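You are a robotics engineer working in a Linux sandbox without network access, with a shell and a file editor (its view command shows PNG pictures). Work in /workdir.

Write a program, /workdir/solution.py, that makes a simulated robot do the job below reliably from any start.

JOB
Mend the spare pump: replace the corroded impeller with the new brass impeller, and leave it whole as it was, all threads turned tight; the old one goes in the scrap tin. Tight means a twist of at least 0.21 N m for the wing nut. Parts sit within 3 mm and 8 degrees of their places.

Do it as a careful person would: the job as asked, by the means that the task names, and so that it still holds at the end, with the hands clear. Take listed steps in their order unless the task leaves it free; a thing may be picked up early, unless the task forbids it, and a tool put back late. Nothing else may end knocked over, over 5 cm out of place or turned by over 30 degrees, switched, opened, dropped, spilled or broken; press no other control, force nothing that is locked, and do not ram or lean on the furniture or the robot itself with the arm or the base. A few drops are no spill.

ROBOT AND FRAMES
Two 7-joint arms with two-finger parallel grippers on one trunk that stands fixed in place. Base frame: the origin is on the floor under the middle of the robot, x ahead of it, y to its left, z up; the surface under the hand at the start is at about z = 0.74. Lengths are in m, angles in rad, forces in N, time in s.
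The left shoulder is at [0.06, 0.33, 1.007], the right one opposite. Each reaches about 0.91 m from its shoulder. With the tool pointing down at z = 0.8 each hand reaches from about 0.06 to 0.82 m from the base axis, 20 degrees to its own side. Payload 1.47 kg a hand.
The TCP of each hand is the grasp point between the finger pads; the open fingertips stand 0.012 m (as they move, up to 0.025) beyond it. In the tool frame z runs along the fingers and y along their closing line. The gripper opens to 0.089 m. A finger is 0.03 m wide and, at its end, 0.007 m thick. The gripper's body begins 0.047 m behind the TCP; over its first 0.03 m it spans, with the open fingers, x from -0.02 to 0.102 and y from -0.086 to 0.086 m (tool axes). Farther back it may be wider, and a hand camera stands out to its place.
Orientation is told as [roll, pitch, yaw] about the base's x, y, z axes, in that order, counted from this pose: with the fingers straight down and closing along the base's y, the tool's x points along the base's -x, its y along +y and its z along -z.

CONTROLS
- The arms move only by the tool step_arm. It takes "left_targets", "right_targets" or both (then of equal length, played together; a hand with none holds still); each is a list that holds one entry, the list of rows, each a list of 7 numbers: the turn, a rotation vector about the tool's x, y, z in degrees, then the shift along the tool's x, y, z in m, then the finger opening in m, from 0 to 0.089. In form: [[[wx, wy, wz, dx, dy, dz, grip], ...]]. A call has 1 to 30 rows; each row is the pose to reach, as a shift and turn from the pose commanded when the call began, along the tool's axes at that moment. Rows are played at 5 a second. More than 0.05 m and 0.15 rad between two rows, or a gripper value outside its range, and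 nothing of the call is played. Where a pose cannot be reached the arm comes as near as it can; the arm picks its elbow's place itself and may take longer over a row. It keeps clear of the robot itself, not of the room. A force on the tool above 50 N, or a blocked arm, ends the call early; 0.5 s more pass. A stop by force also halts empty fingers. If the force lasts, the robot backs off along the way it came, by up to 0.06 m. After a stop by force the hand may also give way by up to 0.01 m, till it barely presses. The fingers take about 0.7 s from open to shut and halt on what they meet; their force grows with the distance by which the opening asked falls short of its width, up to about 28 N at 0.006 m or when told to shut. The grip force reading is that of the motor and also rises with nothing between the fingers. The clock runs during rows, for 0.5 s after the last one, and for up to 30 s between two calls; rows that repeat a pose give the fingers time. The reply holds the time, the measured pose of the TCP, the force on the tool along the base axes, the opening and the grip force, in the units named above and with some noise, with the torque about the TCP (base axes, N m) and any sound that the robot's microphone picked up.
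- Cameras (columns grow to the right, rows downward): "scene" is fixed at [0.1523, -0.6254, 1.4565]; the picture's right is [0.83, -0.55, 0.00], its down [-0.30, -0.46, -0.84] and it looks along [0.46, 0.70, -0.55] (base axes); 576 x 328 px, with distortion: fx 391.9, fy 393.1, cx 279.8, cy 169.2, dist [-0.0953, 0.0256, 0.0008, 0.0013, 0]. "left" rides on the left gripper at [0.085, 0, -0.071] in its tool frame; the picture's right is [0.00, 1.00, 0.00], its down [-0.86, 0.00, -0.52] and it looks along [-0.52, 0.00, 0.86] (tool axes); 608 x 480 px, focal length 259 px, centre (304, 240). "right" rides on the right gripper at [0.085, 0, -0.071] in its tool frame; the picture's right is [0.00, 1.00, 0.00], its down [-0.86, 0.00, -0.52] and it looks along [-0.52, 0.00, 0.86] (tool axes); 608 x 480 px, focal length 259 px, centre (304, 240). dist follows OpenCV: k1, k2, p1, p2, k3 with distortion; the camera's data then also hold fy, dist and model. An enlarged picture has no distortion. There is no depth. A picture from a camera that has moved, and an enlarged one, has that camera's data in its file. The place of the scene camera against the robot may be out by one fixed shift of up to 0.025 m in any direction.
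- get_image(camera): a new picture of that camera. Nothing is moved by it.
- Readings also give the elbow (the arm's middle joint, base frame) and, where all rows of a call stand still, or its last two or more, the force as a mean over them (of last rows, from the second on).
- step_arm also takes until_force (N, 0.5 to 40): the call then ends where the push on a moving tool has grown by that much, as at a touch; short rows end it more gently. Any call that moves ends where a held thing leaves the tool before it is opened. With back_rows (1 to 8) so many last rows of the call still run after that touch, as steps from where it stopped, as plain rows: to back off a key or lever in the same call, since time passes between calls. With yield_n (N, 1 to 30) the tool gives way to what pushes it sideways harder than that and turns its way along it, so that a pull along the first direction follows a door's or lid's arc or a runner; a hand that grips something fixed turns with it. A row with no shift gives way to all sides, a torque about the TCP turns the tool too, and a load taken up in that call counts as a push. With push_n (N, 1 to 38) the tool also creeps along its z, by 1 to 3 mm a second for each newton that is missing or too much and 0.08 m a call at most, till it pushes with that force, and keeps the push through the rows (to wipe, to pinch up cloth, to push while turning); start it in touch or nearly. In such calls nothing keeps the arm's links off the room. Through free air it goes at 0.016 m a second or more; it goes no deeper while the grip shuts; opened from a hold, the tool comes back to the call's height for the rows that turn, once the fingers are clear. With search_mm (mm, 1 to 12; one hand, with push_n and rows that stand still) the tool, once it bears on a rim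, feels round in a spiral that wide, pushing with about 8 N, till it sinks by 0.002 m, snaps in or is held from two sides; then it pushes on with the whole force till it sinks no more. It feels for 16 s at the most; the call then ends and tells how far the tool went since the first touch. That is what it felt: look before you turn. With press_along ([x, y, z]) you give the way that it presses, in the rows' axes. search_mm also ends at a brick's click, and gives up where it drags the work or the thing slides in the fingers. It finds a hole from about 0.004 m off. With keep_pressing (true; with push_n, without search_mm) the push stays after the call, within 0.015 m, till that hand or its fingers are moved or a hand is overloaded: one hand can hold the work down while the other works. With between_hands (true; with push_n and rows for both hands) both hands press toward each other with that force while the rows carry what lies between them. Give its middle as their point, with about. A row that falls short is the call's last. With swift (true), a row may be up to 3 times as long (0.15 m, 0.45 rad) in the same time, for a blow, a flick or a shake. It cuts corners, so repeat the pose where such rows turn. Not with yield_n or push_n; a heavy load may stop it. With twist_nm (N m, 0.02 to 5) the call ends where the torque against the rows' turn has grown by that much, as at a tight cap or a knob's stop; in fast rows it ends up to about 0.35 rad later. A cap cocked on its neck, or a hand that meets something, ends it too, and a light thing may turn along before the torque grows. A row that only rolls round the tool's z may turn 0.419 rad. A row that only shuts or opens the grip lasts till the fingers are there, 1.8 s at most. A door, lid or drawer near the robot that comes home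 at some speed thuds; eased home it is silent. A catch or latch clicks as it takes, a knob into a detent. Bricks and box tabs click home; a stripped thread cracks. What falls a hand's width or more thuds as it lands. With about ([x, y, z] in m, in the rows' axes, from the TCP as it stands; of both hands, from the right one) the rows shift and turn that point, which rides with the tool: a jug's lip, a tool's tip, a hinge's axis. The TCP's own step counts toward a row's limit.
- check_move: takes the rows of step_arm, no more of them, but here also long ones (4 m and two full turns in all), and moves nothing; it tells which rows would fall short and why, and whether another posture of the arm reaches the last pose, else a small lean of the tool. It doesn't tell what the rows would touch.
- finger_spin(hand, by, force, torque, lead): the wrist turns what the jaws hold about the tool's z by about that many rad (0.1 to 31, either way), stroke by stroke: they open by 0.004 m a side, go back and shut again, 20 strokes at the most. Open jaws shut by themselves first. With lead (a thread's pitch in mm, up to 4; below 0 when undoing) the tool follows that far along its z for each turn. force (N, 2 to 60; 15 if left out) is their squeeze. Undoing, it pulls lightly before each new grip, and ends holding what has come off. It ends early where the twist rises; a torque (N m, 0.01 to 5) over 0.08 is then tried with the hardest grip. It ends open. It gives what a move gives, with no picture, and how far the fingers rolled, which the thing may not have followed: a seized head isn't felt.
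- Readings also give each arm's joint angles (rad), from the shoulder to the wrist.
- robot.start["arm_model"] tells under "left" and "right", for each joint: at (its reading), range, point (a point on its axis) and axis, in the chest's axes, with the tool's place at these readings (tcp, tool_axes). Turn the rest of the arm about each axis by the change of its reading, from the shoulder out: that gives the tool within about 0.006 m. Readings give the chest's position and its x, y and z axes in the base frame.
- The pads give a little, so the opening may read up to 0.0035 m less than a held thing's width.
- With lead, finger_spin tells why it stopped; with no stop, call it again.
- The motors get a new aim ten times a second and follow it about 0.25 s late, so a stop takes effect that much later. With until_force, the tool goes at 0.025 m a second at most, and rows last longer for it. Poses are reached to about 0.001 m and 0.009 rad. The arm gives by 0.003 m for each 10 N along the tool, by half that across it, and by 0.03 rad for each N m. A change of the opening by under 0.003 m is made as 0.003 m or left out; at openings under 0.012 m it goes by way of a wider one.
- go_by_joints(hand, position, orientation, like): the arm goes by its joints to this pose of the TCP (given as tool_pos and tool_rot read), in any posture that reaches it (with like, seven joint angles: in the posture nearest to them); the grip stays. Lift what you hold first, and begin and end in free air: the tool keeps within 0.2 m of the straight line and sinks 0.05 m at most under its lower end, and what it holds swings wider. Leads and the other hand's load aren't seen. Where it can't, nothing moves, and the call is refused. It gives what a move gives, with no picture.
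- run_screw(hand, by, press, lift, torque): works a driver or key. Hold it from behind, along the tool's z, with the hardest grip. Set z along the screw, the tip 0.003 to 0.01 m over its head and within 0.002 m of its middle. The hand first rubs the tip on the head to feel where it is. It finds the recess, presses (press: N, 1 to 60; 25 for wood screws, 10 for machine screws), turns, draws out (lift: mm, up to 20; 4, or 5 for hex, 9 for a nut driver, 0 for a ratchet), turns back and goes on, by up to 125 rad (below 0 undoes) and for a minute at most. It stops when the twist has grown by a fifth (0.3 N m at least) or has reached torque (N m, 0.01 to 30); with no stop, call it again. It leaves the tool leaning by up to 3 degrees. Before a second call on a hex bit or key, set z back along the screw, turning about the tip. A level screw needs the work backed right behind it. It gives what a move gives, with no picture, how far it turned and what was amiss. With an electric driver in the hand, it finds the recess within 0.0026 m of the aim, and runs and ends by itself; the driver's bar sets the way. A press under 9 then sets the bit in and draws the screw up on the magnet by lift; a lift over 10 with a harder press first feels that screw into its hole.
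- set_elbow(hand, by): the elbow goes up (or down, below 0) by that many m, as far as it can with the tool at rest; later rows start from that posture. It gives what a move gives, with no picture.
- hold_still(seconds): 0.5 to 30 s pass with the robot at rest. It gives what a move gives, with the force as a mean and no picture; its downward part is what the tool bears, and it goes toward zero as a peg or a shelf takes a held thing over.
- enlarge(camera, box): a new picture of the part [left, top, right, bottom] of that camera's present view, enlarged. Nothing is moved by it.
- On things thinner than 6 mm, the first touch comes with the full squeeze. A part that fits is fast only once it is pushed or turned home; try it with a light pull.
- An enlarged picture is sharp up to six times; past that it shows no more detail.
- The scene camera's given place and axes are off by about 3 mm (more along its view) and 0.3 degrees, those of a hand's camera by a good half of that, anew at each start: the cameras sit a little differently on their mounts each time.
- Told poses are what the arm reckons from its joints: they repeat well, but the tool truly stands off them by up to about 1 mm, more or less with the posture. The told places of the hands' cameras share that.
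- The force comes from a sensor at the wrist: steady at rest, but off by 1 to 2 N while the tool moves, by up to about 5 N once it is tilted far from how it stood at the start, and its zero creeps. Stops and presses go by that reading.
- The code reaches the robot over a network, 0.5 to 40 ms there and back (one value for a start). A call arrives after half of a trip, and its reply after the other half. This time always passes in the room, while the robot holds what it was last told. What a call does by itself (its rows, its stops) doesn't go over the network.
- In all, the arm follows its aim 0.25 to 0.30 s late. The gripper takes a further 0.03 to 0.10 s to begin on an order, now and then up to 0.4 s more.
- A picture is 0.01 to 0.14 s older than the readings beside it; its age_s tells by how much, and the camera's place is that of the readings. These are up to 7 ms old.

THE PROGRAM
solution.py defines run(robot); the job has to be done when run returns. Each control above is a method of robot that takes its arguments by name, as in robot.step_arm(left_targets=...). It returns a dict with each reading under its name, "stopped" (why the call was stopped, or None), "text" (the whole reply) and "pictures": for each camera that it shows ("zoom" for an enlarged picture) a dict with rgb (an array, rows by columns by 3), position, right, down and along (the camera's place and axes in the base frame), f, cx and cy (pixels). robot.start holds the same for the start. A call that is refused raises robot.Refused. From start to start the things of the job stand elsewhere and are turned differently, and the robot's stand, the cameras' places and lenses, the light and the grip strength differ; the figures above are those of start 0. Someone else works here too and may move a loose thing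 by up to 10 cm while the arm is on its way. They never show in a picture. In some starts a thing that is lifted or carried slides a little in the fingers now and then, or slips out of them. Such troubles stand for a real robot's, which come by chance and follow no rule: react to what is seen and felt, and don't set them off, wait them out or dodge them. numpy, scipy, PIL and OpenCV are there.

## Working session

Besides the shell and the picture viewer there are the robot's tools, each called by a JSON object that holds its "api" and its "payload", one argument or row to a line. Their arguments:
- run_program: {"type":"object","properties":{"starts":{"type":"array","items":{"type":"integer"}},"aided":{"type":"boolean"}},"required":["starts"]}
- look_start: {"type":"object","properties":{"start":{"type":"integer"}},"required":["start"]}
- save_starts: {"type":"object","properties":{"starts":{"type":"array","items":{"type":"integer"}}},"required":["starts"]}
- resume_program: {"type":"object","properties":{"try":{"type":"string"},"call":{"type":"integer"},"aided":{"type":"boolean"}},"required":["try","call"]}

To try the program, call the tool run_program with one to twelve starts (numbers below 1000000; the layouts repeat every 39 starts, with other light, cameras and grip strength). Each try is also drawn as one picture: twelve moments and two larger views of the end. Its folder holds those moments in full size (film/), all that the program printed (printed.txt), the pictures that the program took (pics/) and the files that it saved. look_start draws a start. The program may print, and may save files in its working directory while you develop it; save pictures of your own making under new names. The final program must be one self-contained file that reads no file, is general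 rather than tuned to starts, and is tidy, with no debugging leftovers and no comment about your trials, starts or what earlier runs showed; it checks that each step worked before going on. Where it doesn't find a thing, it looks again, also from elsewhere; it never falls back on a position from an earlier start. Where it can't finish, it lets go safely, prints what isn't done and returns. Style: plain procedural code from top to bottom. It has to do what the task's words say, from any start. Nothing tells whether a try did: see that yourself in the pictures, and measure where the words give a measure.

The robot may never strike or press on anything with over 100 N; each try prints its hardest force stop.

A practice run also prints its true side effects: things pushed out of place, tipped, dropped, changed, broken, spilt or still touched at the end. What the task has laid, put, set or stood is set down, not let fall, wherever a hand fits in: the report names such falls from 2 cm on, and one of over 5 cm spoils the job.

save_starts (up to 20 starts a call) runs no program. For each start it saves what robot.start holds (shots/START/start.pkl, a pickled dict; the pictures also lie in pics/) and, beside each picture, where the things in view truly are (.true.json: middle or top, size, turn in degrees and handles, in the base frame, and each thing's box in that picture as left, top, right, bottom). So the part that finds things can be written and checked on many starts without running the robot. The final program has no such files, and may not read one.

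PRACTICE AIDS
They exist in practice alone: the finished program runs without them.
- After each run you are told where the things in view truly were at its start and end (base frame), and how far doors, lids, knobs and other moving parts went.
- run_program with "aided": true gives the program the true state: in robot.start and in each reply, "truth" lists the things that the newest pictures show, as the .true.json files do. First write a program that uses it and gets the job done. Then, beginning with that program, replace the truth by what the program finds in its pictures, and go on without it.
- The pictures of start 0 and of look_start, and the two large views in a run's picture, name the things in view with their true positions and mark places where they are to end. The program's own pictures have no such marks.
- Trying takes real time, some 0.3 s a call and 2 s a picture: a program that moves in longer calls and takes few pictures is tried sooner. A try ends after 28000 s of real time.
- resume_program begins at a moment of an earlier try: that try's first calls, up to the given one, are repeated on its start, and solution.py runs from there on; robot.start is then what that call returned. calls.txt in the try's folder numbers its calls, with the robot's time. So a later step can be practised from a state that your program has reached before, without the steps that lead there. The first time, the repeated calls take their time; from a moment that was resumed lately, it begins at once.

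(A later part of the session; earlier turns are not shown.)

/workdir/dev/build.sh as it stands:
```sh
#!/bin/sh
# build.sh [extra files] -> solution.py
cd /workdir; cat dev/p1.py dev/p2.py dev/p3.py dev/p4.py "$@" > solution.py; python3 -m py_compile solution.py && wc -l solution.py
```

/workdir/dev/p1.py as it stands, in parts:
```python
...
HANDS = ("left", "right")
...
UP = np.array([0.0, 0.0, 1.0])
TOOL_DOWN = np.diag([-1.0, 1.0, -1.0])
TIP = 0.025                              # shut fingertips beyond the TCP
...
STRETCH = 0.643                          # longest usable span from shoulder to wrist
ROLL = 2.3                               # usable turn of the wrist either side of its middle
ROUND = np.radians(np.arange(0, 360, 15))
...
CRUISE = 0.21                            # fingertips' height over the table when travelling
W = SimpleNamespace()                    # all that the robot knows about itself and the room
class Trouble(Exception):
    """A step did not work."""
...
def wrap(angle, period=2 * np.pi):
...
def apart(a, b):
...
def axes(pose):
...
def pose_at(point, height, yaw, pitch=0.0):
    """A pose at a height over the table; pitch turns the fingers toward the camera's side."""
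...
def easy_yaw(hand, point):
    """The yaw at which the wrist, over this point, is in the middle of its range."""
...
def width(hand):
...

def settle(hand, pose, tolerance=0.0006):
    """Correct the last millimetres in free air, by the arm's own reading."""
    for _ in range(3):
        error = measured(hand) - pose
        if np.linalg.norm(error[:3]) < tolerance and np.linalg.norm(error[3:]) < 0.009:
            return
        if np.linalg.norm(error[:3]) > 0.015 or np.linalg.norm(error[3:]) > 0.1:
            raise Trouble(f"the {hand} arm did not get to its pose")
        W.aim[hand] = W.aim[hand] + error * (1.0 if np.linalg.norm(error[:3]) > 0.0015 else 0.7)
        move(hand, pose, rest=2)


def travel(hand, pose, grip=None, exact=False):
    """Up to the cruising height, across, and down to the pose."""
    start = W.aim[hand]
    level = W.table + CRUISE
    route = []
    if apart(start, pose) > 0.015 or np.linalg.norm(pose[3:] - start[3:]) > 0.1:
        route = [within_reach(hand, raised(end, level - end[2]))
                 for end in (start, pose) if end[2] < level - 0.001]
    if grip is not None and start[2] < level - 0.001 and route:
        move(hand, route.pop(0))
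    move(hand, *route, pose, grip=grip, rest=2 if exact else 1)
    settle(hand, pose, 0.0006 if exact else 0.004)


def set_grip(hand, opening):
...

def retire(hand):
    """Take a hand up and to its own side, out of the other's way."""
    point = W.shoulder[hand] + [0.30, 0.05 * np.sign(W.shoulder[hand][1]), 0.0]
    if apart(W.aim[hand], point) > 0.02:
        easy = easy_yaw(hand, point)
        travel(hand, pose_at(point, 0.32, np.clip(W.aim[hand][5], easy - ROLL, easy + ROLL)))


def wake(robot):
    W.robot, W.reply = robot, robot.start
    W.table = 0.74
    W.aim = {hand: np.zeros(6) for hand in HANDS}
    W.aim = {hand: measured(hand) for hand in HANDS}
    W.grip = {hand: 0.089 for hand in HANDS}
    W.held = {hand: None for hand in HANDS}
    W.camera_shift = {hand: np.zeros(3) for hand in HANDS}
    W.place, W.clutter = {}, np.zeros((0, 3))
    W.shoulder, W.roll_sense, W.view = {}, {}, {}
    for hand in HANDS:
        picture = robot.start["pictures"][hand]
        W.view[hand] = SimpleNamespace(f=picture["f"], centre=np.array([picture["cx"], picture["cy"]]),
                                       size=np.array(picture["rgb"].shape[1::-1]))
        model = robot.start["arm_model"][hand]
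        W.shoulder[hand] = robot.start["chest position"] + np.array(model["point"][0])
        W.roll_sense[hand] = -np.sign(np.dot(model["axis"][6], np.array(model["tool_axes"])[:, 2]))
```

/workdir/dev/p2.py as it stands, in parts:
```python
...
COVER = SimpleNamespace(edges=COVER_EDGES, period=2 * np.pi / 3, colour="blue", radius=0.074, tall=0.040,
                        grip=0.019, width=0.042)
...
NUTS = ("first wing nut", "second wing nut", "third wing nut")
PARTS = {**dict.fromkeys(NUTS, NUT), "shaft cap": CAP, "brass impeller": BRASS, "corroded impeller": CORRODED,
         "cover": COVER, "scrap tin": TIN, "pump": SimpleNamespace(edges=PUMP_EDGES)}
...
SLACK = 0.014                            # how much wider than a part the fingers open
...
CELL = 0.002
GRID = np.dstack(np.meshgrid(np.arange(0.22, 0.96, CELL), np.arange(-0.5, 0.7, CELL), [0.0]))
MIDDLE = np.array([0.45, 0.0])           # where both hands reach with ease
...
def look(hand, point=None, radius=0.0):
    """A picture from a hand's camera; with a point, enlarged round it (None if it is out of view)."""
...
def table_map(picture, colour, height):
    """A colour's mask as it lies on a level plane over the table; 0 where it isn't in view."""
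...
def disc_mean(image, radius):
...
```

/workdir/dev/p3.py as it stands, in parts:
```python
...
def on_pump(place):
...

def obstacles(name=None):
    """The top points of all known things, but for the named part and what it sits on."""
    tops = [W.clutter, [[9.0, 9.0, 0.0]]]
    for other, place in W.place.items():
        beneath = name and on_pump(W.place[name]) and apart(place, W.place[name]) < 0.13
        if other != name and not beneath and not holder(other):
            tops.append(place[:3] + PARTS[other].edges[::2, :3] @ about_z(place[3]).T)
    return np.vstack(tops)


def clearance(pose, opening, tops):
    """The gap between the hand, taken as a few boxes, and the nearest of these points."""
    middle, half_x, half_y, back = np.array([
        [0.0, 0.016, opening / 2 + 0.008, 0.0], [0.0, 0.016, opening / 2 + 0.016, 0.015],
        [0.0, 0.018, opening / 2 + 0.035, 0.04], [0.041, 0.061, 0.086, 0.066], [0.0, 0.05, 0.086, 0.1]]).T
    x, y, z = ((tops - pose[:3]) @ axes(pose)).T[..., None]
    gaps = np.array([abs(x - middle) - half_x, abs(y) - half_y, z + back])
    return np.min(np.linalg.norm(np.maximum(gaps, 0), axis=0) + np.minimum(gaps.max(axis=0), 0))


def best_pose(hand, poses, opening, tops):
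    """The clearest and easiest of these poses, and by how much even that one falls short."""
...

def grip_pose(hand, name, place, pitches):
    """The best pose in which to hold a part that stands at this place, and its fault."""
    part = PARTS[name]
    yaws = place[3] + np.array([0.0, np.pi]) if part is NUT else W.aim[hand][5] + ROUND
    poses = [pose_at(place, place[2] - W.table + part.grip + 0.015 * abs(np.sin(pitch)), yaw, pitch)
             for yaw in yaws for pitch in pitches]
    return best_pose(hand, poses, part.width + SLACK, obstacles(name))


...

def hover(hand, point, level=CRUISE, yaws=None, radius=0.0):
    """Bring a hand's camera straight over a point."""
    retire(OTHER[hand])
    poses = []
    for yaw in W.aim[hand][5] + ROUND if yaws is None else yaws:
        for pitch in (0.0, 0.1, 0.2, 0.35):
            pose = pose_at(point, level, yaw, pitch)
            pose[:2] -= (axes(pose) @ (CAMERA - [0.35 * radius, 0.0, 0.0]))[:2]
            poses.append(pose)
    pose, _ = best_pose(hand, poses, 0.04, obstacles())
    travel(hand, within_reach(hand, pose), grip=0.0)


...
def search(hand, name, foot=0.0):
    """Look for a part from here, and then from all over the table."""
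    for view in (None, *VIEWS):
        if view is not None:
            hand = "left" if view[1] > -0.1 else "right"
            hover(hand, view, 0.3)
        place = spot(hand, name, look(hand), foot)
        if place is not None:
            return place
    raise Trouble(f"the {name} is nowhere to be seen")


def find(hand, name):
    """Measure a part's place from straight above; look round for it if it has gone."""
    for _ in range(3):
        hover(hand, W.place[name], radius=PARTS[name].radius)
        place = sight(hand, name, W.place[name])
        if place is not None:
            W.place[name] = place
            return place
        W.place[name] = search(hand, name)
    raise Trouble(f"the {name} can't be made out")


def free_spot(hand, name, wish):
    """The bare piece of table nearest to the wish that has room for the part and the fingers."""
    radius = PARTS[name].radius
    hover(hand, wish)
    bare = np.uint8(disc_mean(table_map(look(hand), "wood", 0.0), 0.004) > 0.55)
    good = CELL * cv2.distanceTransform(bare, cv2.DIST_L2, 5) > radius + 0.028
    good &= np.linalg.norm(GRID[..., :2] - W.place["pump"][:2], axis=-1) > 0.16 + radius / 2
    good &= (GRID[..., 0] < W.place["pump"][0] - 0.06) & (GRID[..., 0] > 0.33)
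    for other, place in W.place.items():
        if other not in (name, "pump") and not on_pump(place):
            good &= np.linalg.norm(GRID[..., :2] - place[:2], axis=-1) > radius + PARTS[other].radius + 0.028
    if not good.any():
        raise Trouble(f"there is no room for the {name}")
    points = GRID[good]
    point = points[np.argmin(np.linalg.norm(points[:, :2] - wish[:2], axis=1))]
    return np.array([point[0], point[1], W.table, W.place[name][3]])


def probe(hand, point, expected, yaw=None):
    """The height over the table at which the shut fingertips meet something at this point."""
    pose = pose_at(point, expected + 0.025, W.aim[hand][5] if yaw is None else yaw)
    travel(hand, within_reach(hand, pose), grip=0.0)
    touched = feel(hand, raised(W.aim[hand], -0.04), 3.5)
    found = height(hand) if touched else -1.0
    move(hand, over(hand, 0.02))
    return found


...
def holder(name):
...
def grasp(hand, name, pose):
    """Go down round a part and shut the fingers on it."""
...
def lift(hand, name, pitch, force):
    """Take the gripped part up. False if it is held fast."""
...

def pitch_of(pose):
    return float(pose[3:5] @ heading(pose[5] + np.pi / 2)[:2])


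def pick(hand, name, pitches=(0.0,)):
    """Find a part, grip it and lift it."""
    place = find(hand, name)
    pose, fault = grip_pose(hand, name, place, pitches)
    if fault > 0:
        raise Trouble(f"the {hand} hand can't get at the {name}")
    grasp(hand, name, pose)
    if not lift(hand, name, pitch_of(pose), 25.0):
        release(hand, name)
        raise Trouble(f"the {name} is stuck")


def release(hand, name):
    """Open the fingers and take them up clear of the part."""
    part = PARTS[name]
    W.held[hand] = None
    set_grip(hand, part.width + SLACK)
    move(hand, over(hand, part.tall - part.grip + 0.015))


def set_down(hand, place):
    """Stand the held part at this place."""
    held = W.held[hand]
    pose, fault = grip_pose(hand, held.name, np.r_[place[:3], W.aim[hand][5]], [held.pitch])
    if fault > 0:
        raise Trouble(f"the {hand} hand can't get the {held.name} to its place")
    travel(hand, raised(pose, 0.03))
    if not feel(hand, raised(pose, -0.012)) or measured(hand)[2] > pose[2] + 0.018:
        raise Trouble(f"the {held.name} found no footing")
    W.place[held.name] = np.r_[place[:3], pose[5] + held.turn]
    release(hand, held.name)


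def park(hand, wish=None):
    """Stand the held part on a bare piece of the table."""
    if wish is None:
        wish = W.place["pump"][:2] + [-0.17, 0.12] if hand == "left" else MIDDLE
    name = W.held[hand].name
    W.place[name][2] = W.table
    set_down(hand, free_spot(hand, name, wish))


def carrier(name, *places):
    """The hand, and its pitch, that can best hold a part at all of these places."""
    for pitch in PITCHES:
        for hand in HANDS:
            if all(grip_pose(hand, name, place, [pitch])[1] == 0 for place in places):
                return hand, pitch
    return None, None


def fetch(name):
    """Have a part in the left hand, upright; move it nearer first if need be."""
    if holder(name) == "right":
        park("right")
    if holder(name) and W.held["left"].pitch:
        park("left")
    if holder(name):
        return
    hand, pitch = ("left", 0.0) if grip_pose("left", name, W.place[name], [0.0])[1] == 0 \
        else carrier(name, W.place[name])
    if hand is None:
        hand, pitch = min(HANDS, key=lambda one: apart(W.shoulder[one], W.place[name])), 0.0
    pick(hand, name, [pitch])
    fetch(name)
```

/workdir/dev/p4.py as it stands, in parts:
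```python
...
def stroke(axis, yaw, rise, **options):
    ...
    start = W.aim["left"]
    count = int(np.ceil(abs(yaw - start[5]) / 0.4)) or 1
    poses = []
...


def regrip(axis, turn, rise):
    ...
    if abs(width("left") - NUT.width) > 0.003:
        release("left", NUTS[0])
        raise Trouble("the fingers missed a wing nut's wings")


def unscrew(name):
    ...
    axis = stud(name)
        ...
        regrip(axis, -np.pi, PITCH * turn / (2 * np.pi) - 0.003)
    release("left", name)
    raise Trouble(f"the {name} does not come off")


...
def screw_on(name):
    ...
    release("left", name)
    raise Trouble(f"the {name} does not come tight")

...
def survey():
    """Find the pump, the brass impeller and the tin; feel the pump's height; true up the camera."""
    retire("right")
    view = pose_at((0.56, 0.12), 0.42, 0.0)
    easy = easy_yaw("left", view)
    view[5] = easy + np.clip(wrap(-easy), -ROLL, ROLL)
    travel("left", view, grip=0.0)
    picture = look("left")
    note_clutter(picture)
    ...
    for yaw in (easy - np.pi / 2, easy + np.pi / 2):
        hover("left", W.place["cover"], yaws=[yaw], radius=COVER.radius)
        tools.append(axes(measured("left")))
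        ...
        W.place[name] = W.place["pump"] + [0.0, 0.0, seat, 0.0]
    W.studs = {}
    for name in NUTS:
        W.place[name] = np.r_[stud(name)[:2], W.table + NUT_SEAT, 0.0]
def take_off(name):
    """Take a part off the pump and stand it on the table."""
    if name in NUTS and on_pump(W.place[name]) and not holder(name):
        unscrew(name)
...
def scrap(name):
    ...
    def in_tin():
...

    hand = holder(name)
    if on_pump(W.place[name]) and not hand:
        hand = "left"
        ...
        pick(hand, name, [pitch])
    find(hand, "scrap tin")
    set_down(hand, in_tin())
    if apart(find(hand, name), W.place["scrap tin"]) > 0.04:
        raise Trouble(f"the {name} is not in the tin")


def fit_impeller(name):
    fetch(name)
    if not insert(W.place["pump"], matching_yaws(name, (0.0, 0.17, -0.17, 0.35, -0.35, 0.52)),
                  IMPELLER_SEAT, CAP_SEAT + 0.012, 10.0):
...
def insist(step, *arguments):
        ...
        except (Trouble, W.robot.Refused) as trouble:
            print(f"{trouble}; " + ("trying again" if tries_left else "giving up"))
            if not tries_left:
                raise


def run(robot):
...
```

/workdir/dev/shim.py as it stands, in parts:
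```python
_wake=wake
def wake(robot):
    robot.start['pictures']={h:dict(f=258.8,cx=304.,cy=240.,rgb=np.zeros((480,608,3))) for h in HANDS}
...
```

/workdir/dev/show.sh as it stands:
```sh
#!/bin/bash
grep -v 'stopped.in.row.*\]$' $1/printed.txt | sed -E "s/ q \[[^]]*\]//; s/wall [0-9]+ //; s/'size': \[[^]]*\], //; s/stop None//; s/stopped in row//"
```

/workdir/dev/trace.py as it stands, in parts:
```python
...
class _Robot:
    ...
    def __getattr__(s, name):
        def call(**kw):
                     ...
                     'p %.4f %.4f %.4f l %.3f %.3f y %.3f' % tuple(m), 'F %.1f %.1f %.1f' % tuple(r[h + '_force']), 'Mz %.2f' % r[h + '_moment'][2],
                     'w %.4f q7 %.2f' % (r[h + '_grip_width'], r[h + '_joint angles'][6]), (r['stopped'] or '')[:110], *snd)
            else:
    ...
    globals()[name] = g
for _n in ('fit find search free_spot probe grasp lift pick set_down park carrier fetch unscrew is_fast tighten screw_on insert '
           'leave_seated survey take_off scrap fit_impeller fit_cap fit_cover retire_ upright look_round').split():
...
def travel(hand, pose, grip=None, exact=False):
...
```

View /tmp/m.png

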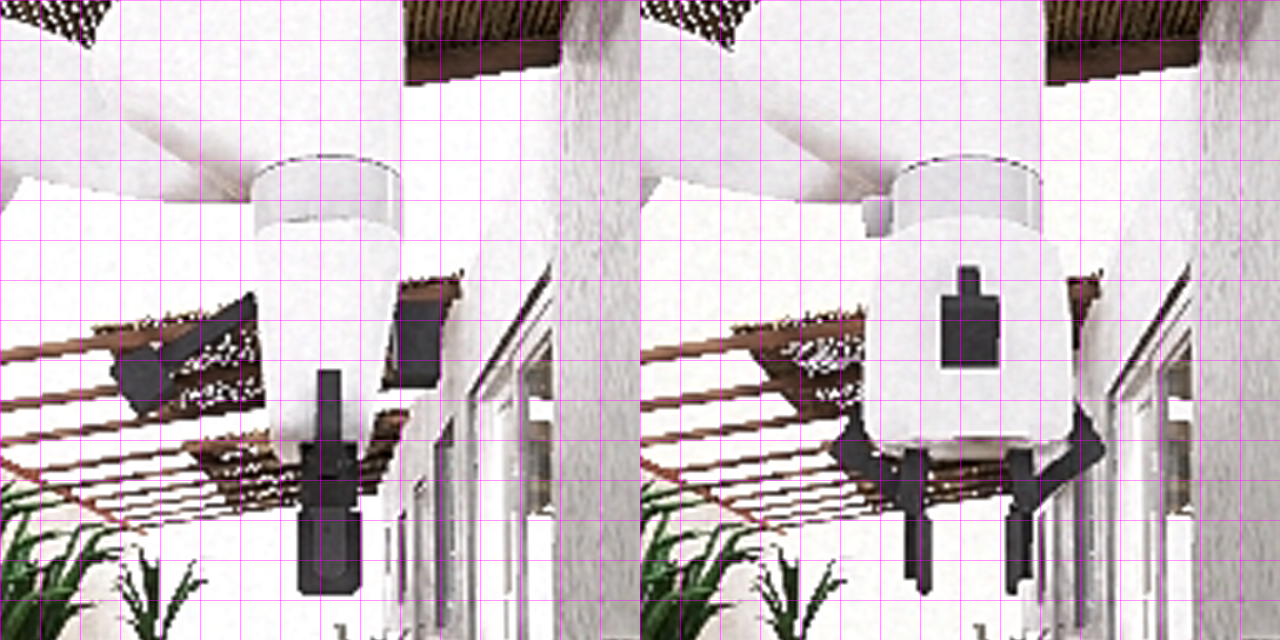

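```bash
cd /workdir; sed -n '395,470p;540,580p' runs/015_start6/trace.txt | grep -v enlarge | sed 's/ (left hand): the//; s/stopped in row/stop/' | cut -c1-165
```

```text
      fit [0.4480 0.0013 0.7393 2.0875] score 0.63 TRUE [0.449, 0.002, 0.748] foot 0.740 yaw -30 tilt 0
     < find [0.4480 0.0013 0.7393 2.0875]
     > grasp left shaft cap [0.4480 0.0013 0.7423 0.0000 -0.0000 3.2711]
      #247 t503 l n8  p 0.4475 0.0014 0.7650 l 0.001 0.004 y 3.272 F -0.2 0.0 -0.5 Mz -0.01 w 0.0319 q7 0.54 
      #248 t504 l n3  p 0.4473 0.0014 0.7652 l 0.001 0.004 y 3.272 F -0.2 -0.3 -0.4 Mz -0.01 w 0.0319 q7 0.54 
      #249 t506 l n3  p 0.4484 0.0005 0.7652 l 0.003 -0.005 y 3.272 F -0.2 -0.5 -0.2 Mz 0.00 w 0.0319 q7 0.55 
      #250 t507 l n3  p 0.4483 0.0016 0.7651 l -0.001 0.004 y 3.272 F -0.1 0.2 0.0 Mz 0.00 w 0.0319 q7 0.54 
      fit [0.4479 0.0008 0.7393 2.0875] score 0.54 TRUE [0.449, 0.002, 0.748] foot 0.740 yaw -30 tilt 0
      #252 t509 l n8 {'until_force': 4.0} p 0.4483 0.0012 0.7427 l -0.001 0.004 y 3.272 F -0.1 -0.2 -0.3 Mz 0.01 w 0.0319 q7 0.52 
      #253 t510 l n1  p 0.4481 0.0011 0.7426 l -0.007 0.003 y 3.272 F -0.4 0.0 -0.3 Mz 0.00 w 0.0176 q7 0.51 
     > lift left shaft cap 0.0000 25.0000
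      #254 t512 l n6 {'until_force': 25.0} p 0.4479 0.0014 0.7575 l -0.007 0.003 y 3.272 F -0.5 0.1 -0.1 Mz 0.00 w 0.0176 q7 0.53 
     < lift True
    > fetch shaft cap
  > insert [0.6797 0.0995 0.7393 1.0403] (3.0919) 0.1415 0.1520 8.0000
   #255 t516 l n18  p 0.6798 0.0998 0.9025 l -0.003 0.000 y 3.090 F -0.2 0.0 -0.2 Mz 0.00 w 0.0176 q7 0.09 
   HELD shaft cap [0.6798 0.0998 0.9025 -0.0030 0.0002 3.0900] rise 0.0030 turn -1.184 TRUE [0.68, 0.1, 0.908] foot 0.900 yaw -40 tilt 0
   #257 t519 l n13 {'until_force': 4.0} p 0.6796 0.0998 0.8842 l -0.003 0.000 y 3.090 F -0.6 0.3 0.1 Mz 0.00 w 0.0176 q7 0.07 stop 13 force on the tool changed by as
  < insert True
  #258 t522 l n13 {'until_force': 16.0} p 0.6793 0.1001 0.8831 l -0.005 0.001 y 3.090 F -2.9 0.7 0.2 Mz -0.02 w 0.0176 q7 0.07 stop 13 force on the tool changed by a
  > is_fast 0.0020
   #259 t524 l n3  p 0.6793 0.1001 0.8831 l -0.005 0.003 y 3.089 F -2.6 0.6 -2.8 Mz -0.02 w 0.0176 q7 0.07 
   #260 t524 l n1  p 0.6793 0.1001 0.8831 l -0.005 0.003 y 3.089 F -3.9 0.9 -0.3 Mz -0.02 w 0.0176 q7 0.07 
  < is_fast True
  > leave_seated shaft cap 0.1400
   #261 t525 l n1  p 0.6804 0.0999 0.8830 l -0.005 0.003 y 3.089 F -0.4 0.0 -0.4 Mz 0.00 w 0.0319 q7 0.07 
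   #262 t526 l n1  p 0.6800 0.1003 0.9108 l -0.005 0.003 y 3.089 F -0.5 0.0 -0.4 Mz 0.01 w 0.0319 q7 0.09 
   > probe left [0.6797 0.0995 0.7393] 0.1560
    #263 t527 l n2  p 0.6798 0.1003 0.9198 l -0.005 0.003 y 3.089 F 0.0 0.3 -0.4 Mz 0.00 w 0.0000 q7 0.09 
    #264 t531 l n21 {'until_force': 3.5} p 0.6803 0.1000 0.8957 l -0.004 0.003 y 3.089 F -0.2 -0.4 0.3 Mz 0.01 w 0.0000 q7 0.08 stop 16 force on the tool changed by 
    #265 t532 l n1  p 0.6795 0.0998 0.9147 l -0.004 0.003 y 3.089 F -0.4 -0.2 -0.6 Mz 0.00 w 0.0000 q7 0.09 
   < probe 0.1564
 > fit_cover cover
  > fetch cover
   > pick left cover (0.0000)
    > find left cover
     #266 t533 l n1  p 0.6807 0.1000 0.9482 l -0.005 0.003 y 3.089 F -0.7 -0.5 0.1 Mz 0.00 w 0.0000 q7 0.11 
     #267 t537 l n10  p 0.2858 0.1913 0.9486 l -0.002 -0.004 y 3.091 F -0.6 -0.3 -0.5 Mz 0.01 w 0.0000 q7 0.82 
     fit [0.3429 0.1891 0.7393 1.0682] score 0.48 TRUE [0.332, 0.189, 0.76] foot 0.740 yaw -89 tilt 0
    < find [0.3429 0.1891 0.7393 1.0682]
    > grasp left cover [0.3429 0.1891 0.7583 -0.0000 -0.0000 3.0919]
     #269 t539 l n8  p 0.3435 0.1897 0.7895 l -0.002 0.000 y 3.091 F -0.6 -0.1 -0.4 Mz 0.01 w 0.0557 q7 0.66 
     #270 t540 l n3  p 0.3422 0.1890 0.7893 l -0.002 0.000 y 3.089 F -0.4 -0.2 -0.4 Mz 0.00 w 0.0557 q7 0.67 
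     #271 t542 l n3  p 0.3435 0.1888 0.7895 l -0.002 0.000 y 3.089 F -0.9 0.2 -0.3 Mz 0.01 w 0.0557 q7 0.66 
     #272 t543 l n3  p 0.3434 0.1888 0.7896 l -0.002 0.000 y 3.089 F -0.7 -0.2 -0.2 Mz 0.00 w 0.0557 q7 0.66 
     fit [0.3440 0.1886 0.7393 1.0657] score 0.46 TRUE [0.332, 0.189, 0.76] foot 0.740 yaw -89 tilt 0
     #274 t546 l n11 {'until_force': 4.0} p 0.3426 0.1893 0.7578 l -0.002 0.000 y 3.098 F -0.3 -0.3 -0.3 Mz 0.01 w 0.0557 q7 0.59 
     #275 t547 l n1  p 0.3426 0.1896 0.7577 l -0.002 0.000 y 3.098 F -1.2 0.6 0.3 Mz -0.03 w 0.0420 q7 0.59 
    > lift left cover 0.0000 25.0000
     #276 t549 l n6 {'until_force': 25.0} p 0.3433 0.1890 0.7730 l -0.002 0.000 y 3.098 F -0.4 -0.3 -3.2 Mz 0.01 w 0.0420 q7 0.63 
    < lift True
   > fetch cover
  > insert [0.6797 0.0995 0.7393 1.0403] (3.0640,3.0890,3.0390) 0.1260 0.1560 10.0000
   #277 t554 l n19  p 0.6800 0.1006 0.9212 l -0.000 -0.004 y 3.070 F -0.8 0.0 -2.9 Mz 0.00 w 0.0420 q7 0.07 
   #278 t555 l n3  p 0.6803 0.1000 0.9229 l -0.002 0.005 y 3.061 F -0.4 -0.1 -3.0 Mz 0.00 w 0.0420 q7 0.06 
   #279 t556 l n3  p 0.6795 0.0991 0.9227 l -0.000 -0.002 y 3.061 F -0.6 -0.3 -3.1 Mz 0.01 w 0.0420 q7 0.06 
   #280 t557 l n3  p 0.6794 0.0991 0.9225 l -0.000 -0.002 y 3.063 F -0.5 -0.4 -2.8 Mz 0.01 w 0.0420 q7 0.06 
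   HELD cover [0.6794 0.0991 0.9225 -0.0002 -0.0020 3.0630] rise 0.0190 turn -2.024 TRUE [0.669, 0.099, 0.925] foot 0.905 yaw -91 tilt 0
   #282 t560 l n23 {'until_force': 4.0} p 0.6796 0.0997 0.9036 l 0.002 -0.002 y 3.061 F 0.1 -0.1 -1.7 Mz -0.01 w 0.0420 q7 0.05 stop 13 force on the tool changed by 
   #283 t565 l n2 {'push_n': 10.0, 'search_mm': 5} p 0.6786 0.1002 0.8836 l -0.005 0.006 y 3.065 F -0.6 0.1 -2.5 Mz 0.01 w 0.0420 q7 0.05 stop 2 (left hand): it sank
  < insert True
  > leave_seated cover 0.1260 0.0080
   #284 t566 l n1  p 0.6786 0.1002 0.8836 l -0.005 0.006 y 3.065 F -0.6 -0.2 -0.7 Mz -0.01 w 0.0557 q7 0.05 
   #285 t568 l n1  p 0.6789 0.1001 0.9182 l -0.005 0.006 y 3.065 F -0.3 -0.1 -0.4 Mz 0.01 w 0.0557 q7 0.07 
   > probe left [0.6718 0.1001 0.7393] 0.1660
    #286 t570 l n2  p 0.6724 0.1007 0.9296 l -0.004 -0.002 y 3.065 F -0.1 -0.3 -0.2 Mz 0.01 w 0.0000 q7 0.07 
    #287 t573 l n21 {'until_force': 3.5} p 0.6722 0.1001 0.9053 l -0.004 -0.002 y 3.065 F -0.4 -0.1 0.4 Mz 0.00 w 0.0000 q7 0.06 stop 16 force on the tool changed by
    #288 t574 l n1  p 0.6717 0.1001 0.9246 l -0.004 -0.002 y 3.065 F -0.6 0.3 -0.6 Mz 0.01 w 0.0000 q7 0.07 
   < probe 0.1660
 > screw_on first wing nut
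  > fetch first wing nut
   > pick left second wing nut (0.0000)
    > find left second wing nut
     #338 t686 l n1  p 0.7103 0.1537 0.9493 l 0.000 -0.003 y 3.976 F -0.1 -0.3 -0.5 Mz 0.00 w 0.0000 q7 0.99 
     #339 t688 l n8  p 0.4202 0.1139 0.9489 l 0.000 -0.003 y 3.976 F -0.7 -0.1 -0.4 Mz 0.01 w 0.0000 q7 1.43 
     fit [0.4733 0.1700 0.7393 4.7279] score 0.43 TRUE [0.474, 0.171, 0.75] foot 0.740 yaw 91 tilt 0
    < find [0.4733 0.1700 0.7393 4.7279]
    > grasp left second wing nut [0.4733 0.1700 0.7523 0.0000 0.0000 4.7279]
     #341 t691 l n12  p 0.4730 0.1711 0.7688 l 0.002 0.000 y 4.726 F 0.1 0.3 -0.6 Mz -0.01 w 0.0180 q7 1.84 
     #342 t692 l n3  p 0.4733 0.1701 0.7676 l 0.002 0.000 y 4.726 F -0.6 0.3 -0.4 Mz 0.01 w 0.0180 q7 1.84 
     #343 t693 l n3  p 0.4733 0.1702 0.7687 l 0.002 0.000 y 4.726 F -0.4 0.5 -0.3 Mz 0.01 w 0.0180 q7 1.84 
     fit [0.4744 0.1706 0.7393 4.7357] score 0.44 TRUE [0.474, 0.171, 0.75] foot 0.740 yaw 91 tilt 0
     #345 t695 l n6 {'until_force': 4.0} p 0.4733 0.1697 0.7526 l 0.002 0.000 y 4.726 F 0.0 -0.2 -0.4 Mz 0.00 w 0.0180 q7 1.82 
     #346 t696 l n1  p 0.4732 0.1697 0.7525 l 0.002 0.000 y 4.726 F 0.0 -0.2 -0.1 Mz 0.01 w 0.0040 q7 1.82 
    > lift left second wing nut 0.0000 25.0000
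     #347 t698 l n6 {'until_force': 25.0} p 0.4732 0.1705 0.7681 l 0.002 0.000 y 4.726 F -0.7 0.1 -0.7 Mz 0.00 w 0.0040 q7 1.84 
    < lift True
   > fetch second wing nut
  > insert [0.6180 0.1001 0.7393] (4.4450) 0.1400 0.1460 6.0000
   #348 t701 l n15  p 0.5745 0.1220 0.9491 l -0.002 0.000 y 4.529 F -0.3 0.0 -1.0 Mz 0.00 w 0.0000 q7 1.69 stop 10 held thing left the tool; the commanded pose is no
   ! insert Dropped the second wing nut slipped out of the fingers
  ! screw_on Dropped the second wing nut slipped out of the fingers
 > screw_on second wing nut
  > fetch second wing nut
   > carrier second wing nut [0.5745 0.1220 0.7393 4.7279]
   < carrier (None,None)
   > pick left second wing nut (0.0000)
    > find left second wing nut
     #349 t702 l n3  p 0.5596 0.0436 0.9491 l -0.004 -0.001 y 4.531 F -0.7 0.2 -0.6 Mz 0.00 w 0.0000 q7 1.83 
     fit [0.5854 0.1170 0.7393 4.7045] score 0.11 TRUE [0.711, 0.154, 0.884] foot 0.874 yaw 50 tilt 0
     > search left second wing nut
      #351 get_image {'camera': 'left'}
      fit [0.6298 0.1062 0.7393 4.3686] score 0.17 TRUE [0.711, 0.154, 0.884] foot 0.874 yaw 50 tilt 0
      fit [0.6524 0.0737 0.7393 5.2123] score 0.11 TRUE [0.711, 0.154, 0.884] foot 0.874 yaw 50 tilt 0
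      fit [0.6173 0.0270 0.7393 3.7357] score 0.17 TRUE [0.711, 0.154, 0.884] foot 0.874 yaw 50 tilt 0
```

```bash
cd /workdir; python3 - <<'E'
import re
def sub(path,old,new,count=1):
    s=open(path).read(); assert old in s,(path,old); open(path,'w').write(s.replace(old,new,count))
p1,p2,p3,p4=['dev/p%d.py'%k for k in (1,2,3,4)]
sub(p1,"ROLL = 2.3 ","ROLL = 2.7 ")
sub(p1,"def settle(hand, pose, tolerance=0.0006):","def settle(hand, pose, tolerance):")
sub(p1,"np.linalg.norm(error[3:]) < 0.009","np.linalg.norm(error[3:]) < 0.013")
sub(p1,"else 0.7)","else 0.5)")
sub(p1,"0.0006 if exact else 0.004","0.001 if exact else 0.004")
s=open(p1).read()
a=s.index("def retire("); b=s.index("def wake(")
s=s[:a]+'''def unfold(hand, pose, like):
    """Go to a pose by the joints, into a posture that leaves them room all over the table."""
    tool = axes(pose)
    W.reply = W.robot.go_by_joints(hand=hand, position=(pose[:3] - TIP * tool[:, 2]).tolist(), like=like,
                                   orientation=Rotation.from_matrix(tool @ TOOL_DOWN).as_euler("xyz").tolist())
    W.aim[hand] = pose


def rest_pose(hand):
    point = W.shoulder[hand] + [0.30, 0.05 * np.sign(W.shoulder[hand][1]), 0.0]
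    return pose_at(point, 0.32, np.pi)


def retire(hand):
    """Take a hand up and to its own side, out of the other's way."""
    pose = rest_pose(hand)
    if apart(W.aim[hand], pose) > 0.02:
        easy = easy_yaw(hand, pose)
        travel(hand, np.r_[pose[:5], easy + wrap(pose[5] - easy)])


'''+s[b:]
s=s.replace("W.place, W.clutter = {}, np.zeros((0, 3))","W.place, W.berth, W.studs, W.clutter = {}, {}, {}, np.zeros((0, 3))")
open(p1,'w').write(s)

s=open(p3).read()
a=s.index("    middle, half_x"); b=s.index("    x, y, z = ((tops")
s=s[:a]+'''    jaw = opening / 2
    middle, half_x, half_y, back = np.array([
        [0.0, 0.016, jaw + 0.008, 0.0], [0.0, 0.016, jaw + 0.015, 0.007], [0.0, 0.015, jaw + 0.035, 0.042],
        [0.0, 0.015, jaw + 0.052, 0.056], [0.0, 0.028, 0.055, 0.068], [0.0, 0.038, 0.055, 0.1],
        [0.055, 0.057, 0.018, 0.087]]).T
'''+s[b:]
s=s.replace("def hover(hand, point, level=CRUISE, yaws=None, radius=0.0):\n    \"\"\"Bring a hand's camera straight over a point.\"\"\"","def hover(hand, point, level=CRUISE, yaws=None, back=0.0):\n    \"\"\"Bring a hand's camera straight over a point, or back from there by a little.\"\"\"")
s=s.replace("[0.35 * radius, 0.0, 0.0]","[back, 0.0, 0.0]").replace("radius=PARTS[name].radius)","back=0.35 * PARTS[name].radius)")
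s=s.replace("hover(hand, view, 0.3)","hover(hand, view, 0.3, back=0.04)")
a=s.index("def free_spot("); b=s.index("def probe(")
s=s[:a]+'''def choose_berth(name, wish):
    """Keep a bare piece of table near the wish, with room for the fingers, to stand a part on."""
    if name in W.berth:
        return
    radius, pump = PARTS[name].radius, W.place["pump"]
    hover("left", wish, 0.3, back=0.09)
    bare = np.uint8(disc_mean(table_map(look("left"), "wood", 0.0), 0.004) > 0.55)
    good = CELL * cv2.distanceTransform(bare, cv2.DIST_L2, 5) > radius + 0.03
    good &= (np.linalg.norm(GRID[..., :2] - pump[:2], axis=-1) > 0.2) & (GRID[..., 0] < pump[0] - 0.07)
    for other, place in [*W.place.items(), *W.berth.items()]:
        if other not in (name, "pump") and not on_pump(place):
            good &= np.linalg.norm(GRID[..., :2] - place[:2], axis=-1) > radius + PARTS[other].radius + 0.035
    points = GRID[good & (GRID[..., 0] > 0.33)]
    if not len(points):
        raise Trouble(f"there is no room for the {name}")
    W.berth[name] = points[np.argmin(np.linalg.norm(points[:, :2] - wish[:2], axis=1))] + W.table * UP


'''+s[b:]
a=s.index("def pick("); b=s.index("def release(")
s=s[:a]+'''def take(hand, name, pitch):
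    """Grip a part where it was just seen and lift it."""
    pose, fault = grip_pose(hand, name, W.place[name], pitch)
    if fault > 0:
        raise Trouble(f"the {hand} hand can't get at the {name}")
    grasp(hand, name, pose)
    if not lift(hand, name, pitch, 25.0):
        raise Trouble(f"the {name} is stuck")


'''+s[b:]
a=s.index("def pitch_of("); b=s.index("def take(")
s=s[:a]+s[b:]
s=s.replace("def grip_pose(hand, name, place, pitches):","def grip_pose(hand, name, place, pitch):")
s=s.replace('''    poses = [pose_at(place, place[2] - W.table + part.grip + 0.015 * abs(np.sin(pitch)), yaw, pitch)
             for yaw in yaws for pitch in pitches]
    return best_pose(hand, poses, part.width + SLACK, obstacles(name))''','''    level = place[2] - W.table + part.grip + 0.015 * abs(np.sin(pitch))
    poses = [pose_at(place, level, yaw, pitch) for yaw in yaws]
    return best_pose(hand, poses, part.width + SLACK, obstacles(name, place))''')
s=s.replace("def obstacles(name=None):","def obstacles(name=None, at=None):").replace("beneath = name and on_pump(W.place[name]) and apart(place, W.place[name]) < 0.13","beneath = name and on_pump(at) and apart(place, at) < 0.13")
s=s.replace("but for the named part and what it sits on","but for a named part and what is under it at this place")
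s=s.replace("W.aim[hand][5]], [held.pitch])","W.aim[hand][5]], held.pitch)").replace("grip_pose(hand, name, place, [pitch])","grip_pose(hand, name, place, pitch)")
a=s.index("def park("); b=s.index("def carrier(")
s=s[:a]+'''def park(hand):
    set_down(hand, W.berth[W.held[hand].name])


'''+s[b:]
s=s.replace("    return None, None\n","    raise Trouble(f\"no hand can get at the {name}\")\n")
a=s.index("def fetch(")
s=s[:a]+'''def fetch(name):
    """Have a part in the left hand, upright; where that can't be done at once, by way of its berth."""
    hand = holder(name)
    if hand and (hand == "right" or W.held[hand].pitch):
        park(hand)
    if not holder(name):
        hand, pitch = carrier(name, find("left", name))
        if hand == "right":
            find(hand, name)
        take(hand, name, pitch)
        fetch(name)
'''
open(p3,'w').write(s)

sub(p4,"count = int(np.ceil(abs(yaw - start[5]) / 0.4)) or 1","count = int(np.ceil(max(abs(yaw - start[5]) / 0.4, abs(rise) / 0.0004)))")
sub(p4,'''        release("left", NUTS[0])
''','')
sub(p4,'''    release("left", name)
    raise Trouble(f"the {name} does not come off")''','''    raise Trouble(f"the {name} does not come off")''')
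sub(p4,'''    release("left", name)
    raise Trouble(f"the {name} does not come tight")''','''    raise Trouble(f"the {name} does not come tight")''')
sub(p4,'''    retire("right")
    view = pose_at((0.56, 0.12), 0.42, 0.0)
    easy = easy_yaw("left", view)
    view[5] = easy + np.clip(wrap(-easy), -ROLL, ROLL)
    travel("left", view, grip=0.0)
''','''    unfold("right", rest_pose("right"), [-0.2, -0.6, 0.0, 2.2, 0.0, 1.5, 0.0])
    unfold("left", pose_at((0.56, 0.12), 0.42, 0.0), [0.4, 0.4, 0.0, 0.9, 0.0, 1.9, -2.7])
    set_grip("left", 0.0)
''')
sub(p4,"radius=COVER.radius)","back=0.026)")
sub(p4,"    W.studs = {}\n","")
sub(p4,'''    if name in NUTS and on_pump''','''    choose_berth(name, W.place["pump"][:2] + [-0.17, 0.14])
    if name in NUTS and on_pump''')
s=open(p4).read()
a=s.index("    hand = holder(name)\n    if on_pump"); b=s.index('    find(hand, "scrap tin")')
s=s[:a]+'''    choose_berth(name, MIDDLE)
    if not holder(name) and on_pump(W.place[name]):
        fetch(name)
    hand = holder(name)
    if hand and grip_pose(hand, name, in_tin(), W.held[hand].pitch)[1] > 0:
        park(hand)
    if not holder(name):
        place = find("left", name)
        try:
            hand, pitch = carrier(name, place, in_tin())
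        except Trouble:
            fetch(name)
            raise
        if hand == "right":
            find(hand, name)
        take(hand, name, pitch)
'''+s[b:]
s=s.replace('''        raise Trouble(f"the {name} is not in the tin")
''','''        raise Trouble(f"the {name} is not in the tin")
    del W.berth[name]
''')
s=s.replace('''def fit_impeller(name):
''','''def fit_impeller(name):
    choose_berth(name, MIDDLE)
''')
s=s.replace('''            print(f"{trouble}; " + ("trying again" if tries_left else "giving up"))
''','''            print(f"{trouble}; " + ("trying again" if tries_left else "giving up"))
            for hand in HANDS:
                if not W.held[hand] and W.grip[hand] == 0 and width(hand) > 0.002:
                    set_grip(hand, min(width(hand) + SLACK, 0.089))
''')
open(p4,'w').write(s)
sub('dev/trace.py',"fit find search free_spot probe grasp lift pick","fit find search choose_berth probe grasp lift take")
sub('dev/trace.py',"""'w %.4f q7 %.2f' % (r[h + '_grip_width'], r[h + '_joint angles'][6])""","""'w %.4f q %.1f %.1f %.2f' % (r[h + '_grip_width'], *[r[h + '_joint angles'][k] for k in (0, 2, 6)])""")
sub('dev/trace.py',"(r['stopped'] or '')[:110], *snd)","(r['stopped'] or '').replace('stopped in row','STOP').replace(' (%s hand)' % h,'').replace('the force on the tool changed by as','touch')[:60].split(' much')[0], *snd, *[l[:150] for l in r['text'].splitlines() if 'out of reach' in l])")
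E
dev/build.sh dev/trace.py; sed -n '470,539p' runs/015_start6/trace.txt | grep -v enlarge | sed 's/ (left hand): the//; s/stopped in row/stop/' | cut -c1-150 | tail -52
```

```text
1070 solution.py
    < lift True
   > fetch first wing nut
  > insert [0.7110 0.1538 0.7393] (4.6579) 0.1400 0.1460 6.0000
   #298 t592 l n17  p 0.7108 0.1535 0.9059 l -0.002 -0.002 y 4.660 F -0.6 -0.2 -0.8 Mz 0.01 w 0.0040 q7 1.61 
   HELD first wing nut [0.7108 0.1535 0.9059 -0.0021 -0.0019 4.6602] rise 0.0130 turn 0.000 TRUE [0.711, 0.154, 0.901] foot 0.892 yaw 87 tilt 1
   #300 t594 l n11 {'until_force': 4.0} p 0.7107 0.1526 0.8946 l -0.002 -0.002 y 4.660 F 1.1 -2.7 0.0 Mz 0.00 w 0.0040 q7 1.61 stop 8 force on the too
  < insert True
  #301 t596 l n8  p 0.7110 0.1548 0.8938 l 0.002 -0.000 y 7.796 F -1.1 0.4 1.4 Mz 0.02 w 0.0040 q7 -1.37 
  > is_fast 0.0035
   #302 t597 l n3  p 0.7110 0.1548 0.8938 l 0.000 0.002 y 1.515 F 0.1 2.2 -6.3 Mz 0.00 w 0.0040 q7 -1.37 
   #303 t598 l n1  p 0.7110 0.1548 0.8938 l 0.002 -0.000 y 1.515 F -3.5 3.3 -1.8 Mz 0.00 w 0.0040 q7 -1.37 
  < is_fast True
  #304 t602 l n11  p 0.7110 0.1540 0.8921 l -0.002 -0.003 y -1.623 F -0.1 0.8 -0.3 Mz 0.03 w 0.0040 q7 1.61 
  #305 t604 l n8 {'twist_nm': 0.12} p 0.7110 0.1533 0.8914 l 0.002 -0.003 y 7.798 F -1.1 -0.4 1.8 Mz 0.02 w 0.0040 q7 -1.37 
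  #306 t608 l n11  p 0.7110 0.1537 0.8914 l -0.005 0.000 y -1.623 F -0.4 -0.1 -0.7 Mz 0.00 w 0.0040 q7 1.60 
  #307 t610 l n8 {'twist_nm': 0.12} p 0.7110 0.1536 0.8909 l 0.004 -0.003 y 7.798 F -0.4 -0.4 2.0 Mz 0.03 w 0.0040 q7 -1.35 
  #308 t614 l n11  p 0.7109 0.1542 0.8901 l 0.000 -0.000 y -1.625 F -0.8 0.7 -0.4 Mz 0.03 w 0.0040 q7 1.61 
  #309 t616 l n8 {'twist_nm': 0.12} p 0.7109 0.1532 0.8896 l -0.002 -0.002 y 1.519 F -0.1 -1.4 -0.5 Mz 0.01 w 0.0040 q7 -1.35 
  #310 t620 l n11  p 0.7110 0.1538 0.8900 l -0.000 -0.002 y -1.623 F -0.8 -0.1 -0.7 Mz 0.02 w 0.0040 q7 1.62 
  #311 t622 l n8 {'twist_nm': 0.12} p 0.7110 0.1537 0.8895 l 0.002 -0.003 y 1.518 F -0.3 -0.1 -0.3 Mz 0.01 w 0.0040 q7 -1.35 
  #312 t626 l n11  p 0.7113 0.1541 0.8891 l -0.002 -0.003 y -1.623 F -1.4 0.1 -0.6 Mz -0.01 w 0.0040 q7 1.61 
  #313 t628 l n8 {'twist_nm': 0.12} p 0.7111 0.1534 0.8888 l 0.002 -0.004 y 1.517 F -0.6 -0.2 -0.7 Mz 0.00 w 0.0040 q7 -1.36 
  #314 t632 l n11  p 0.7110 0.1533 0.8894 l -0.003 -0.003 y -1.620 F -0.8 0.4 -0.8 Mz 0.03 w 0.0040 q7 1.61 
  #315 t635 l n8 {'twist_nm': 0.12} p 0.7110 0.1543 0.8890 l 0.002 -0.001 y 1.517 F -0.8 1.6 1.6 Mz 0.01 w 0.0040 q7 -1.36 
  #316 t639 l n11  p 0.7110 0.1541 0.8883 l -0.005 -0.002 y -1.621 F 0.8 1.3 -0.3 Mz 0.00 w 0.0040 q7 1.61 
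  #317 t641 l n8 {'twist_nm': 0.12} p 0.7110 0.1536 0.8877 l 0.002 -0.000 y 7.798 F 0.2 -0.6 -0.8 Mz 0.01 w 0.0040 q7 -1.37 
  #318 t645 l n11  p 0.7110 0.1536 0.8882 l -0.005 -0.002 y -1.623 F 0.1 -0.4 -0.4 Mz 0.01 w 0.0040 q7 1.60 
  #319 t647 l n8 {'twist_nm': 0.12} p 0.7110 0.1540 0.8877 l 0.002 0.004 y 1.517 F -0.4 0.4 -0.4 Mz 0.01 w 0.0040 q7 -1.37 
  #320 t651 l n11  p 0.7110 0.1536 0.8885 l -0.002 -0.003 y -1.623 F -0.8 -0.1 1.6 Mz 0.01 w 0.0040 q7 1.61 
  #321 t654 l n8 {'twist_nm': 0.12} p 0.7110 0.1539 0.8880 l 0.002 -0.005 y 7.798 F 0.5 0.3 1.7 Mz 0.02 w 0.0040 q7 -1.37 
  #322 t657 l n11  p 0.7110 0.1536 0.8873 l -0.002 -0.002 y -1.625 F -1.5 -0.1 -0.5 Mz 0.02 w 0.0040 q7 1.60 
  #323 t660 l n8 {'twist_nm': 0.12} p 0.7111 0.1542 0.8868 l 0.002 -0.002 y 1.517 F 0.3 0.3 -0.3 Mz 0.02 w 0.0040 q7 -1.37 
  #324 t664 l n11  p 0.7110 0.1540 0.8869 l -0.002 -0.002 y 4.656 F -0.3 0.3 -0.2 Mz 0.00 w 0.0040 q7 1.60 
  #325 t666 l n8 {'twist_nm': 0.12} p 0.7112 0.1537 0.8863 l 0.002 -0.002 y 7.796 F -0.2 -0.1 -0.1 Mz 0.02 w 0.0040 q7 -1.37 
  #326 t669 l n11  p 0.7112 0.1540 0.8859 l 0.004 -0.000 y -1.625 F -2.7 0.1 -0.5 Mz 0.03 w 0.0040 q7 1.60 
  #327 t670 l n8 {'twist_nm': 0.12} p 0.7114 0.1541 0.8859 l 0.002 -0.004 y 4.126 F 0.5 0.4 -0.8 Mz -0.37 w 0.0044 q7 1.11 stop 3 torque grew by the a
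  > tighten [0.7110 0.1538 0.7393]
   #328 t672 l n3  p 0.7114 0.1541 0.8859 l 0.003 -0.002 y 4.100 F 0.0 0.4 0.2 Mz 0.35 w 0.0044 q7 1.08 
   #329 t673 l n3  p 0.7114 0.1540 0.8859 l 0.000 -0.003 y 4.047 F -1.6 -1.0 0.2 Mz 0.38 w 0.0044 q7 1.03 
   #330 t674 l n3  p 0.7114 0.1540 0.8859 l -0.001 -0.004 y 4.002 F -1.1 -1.2 -0.1 Mz 0.41 w 0.0044 q7 0.99 
  < tighten True
  #331 t675 l n1  p 0.7114 0.1540 0.8859 l -0.001 -0.004 y 3.984 F -0.1 -0.3 -0.3 Mz 0.00 w 0.0180 q7 0.97 
  #332 t676 l n1  p 0.7107 0.1537 0.9060 l -0.001 -0.004 y 3.984 F -0.5 0.1 -0.9 Mz 0.00 w 0.0180 q7 0.98 
  > probe left [0.7110 0.1538 0.7393] 0.1530
   #333 t678 l n2  p 0.7104 0.1537 0.9173 l -0.002 0.006 y 3.984 F -0.1 0.4 -0.4 Mz 0.01 w 0.0000 q7 0.98 
   #334 t679 l n3  p 0.7116 0.1536 0.9173 l -0.001 -0.004 y 3.985 F -0.2 0.0 -0.5 Mz 0.00 w 0.0000 q7 0.98 
   #335 t680 l n3  p 0.7106 0.1536 0.9173 l -0.001 -0.004 y 3.976 F -0.4 0.1 -0.4 Mz 0.01 w 0.0000 q7 0.97 
   #336 t684 l n21 {'until_force': 3.5} p 0.7110 0.1537 0.8925 l -0.001 -0.004 y 3.976 F -0.8 -0.1 0.0 Mz 0.01 w 0.0000 q7 0.97 stop 16 force on the t
   #337 t685 l n1  p 0.7104 0.1537 0.9128 l -0.001 -0.001 y 3.976 F -0.2 -0.1 -0.3 Mz 0.00 w 0.0000 q7 0.98 
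  < probe 0.1532
 > screw_on second wing nut
  > fetch second wing nut
```

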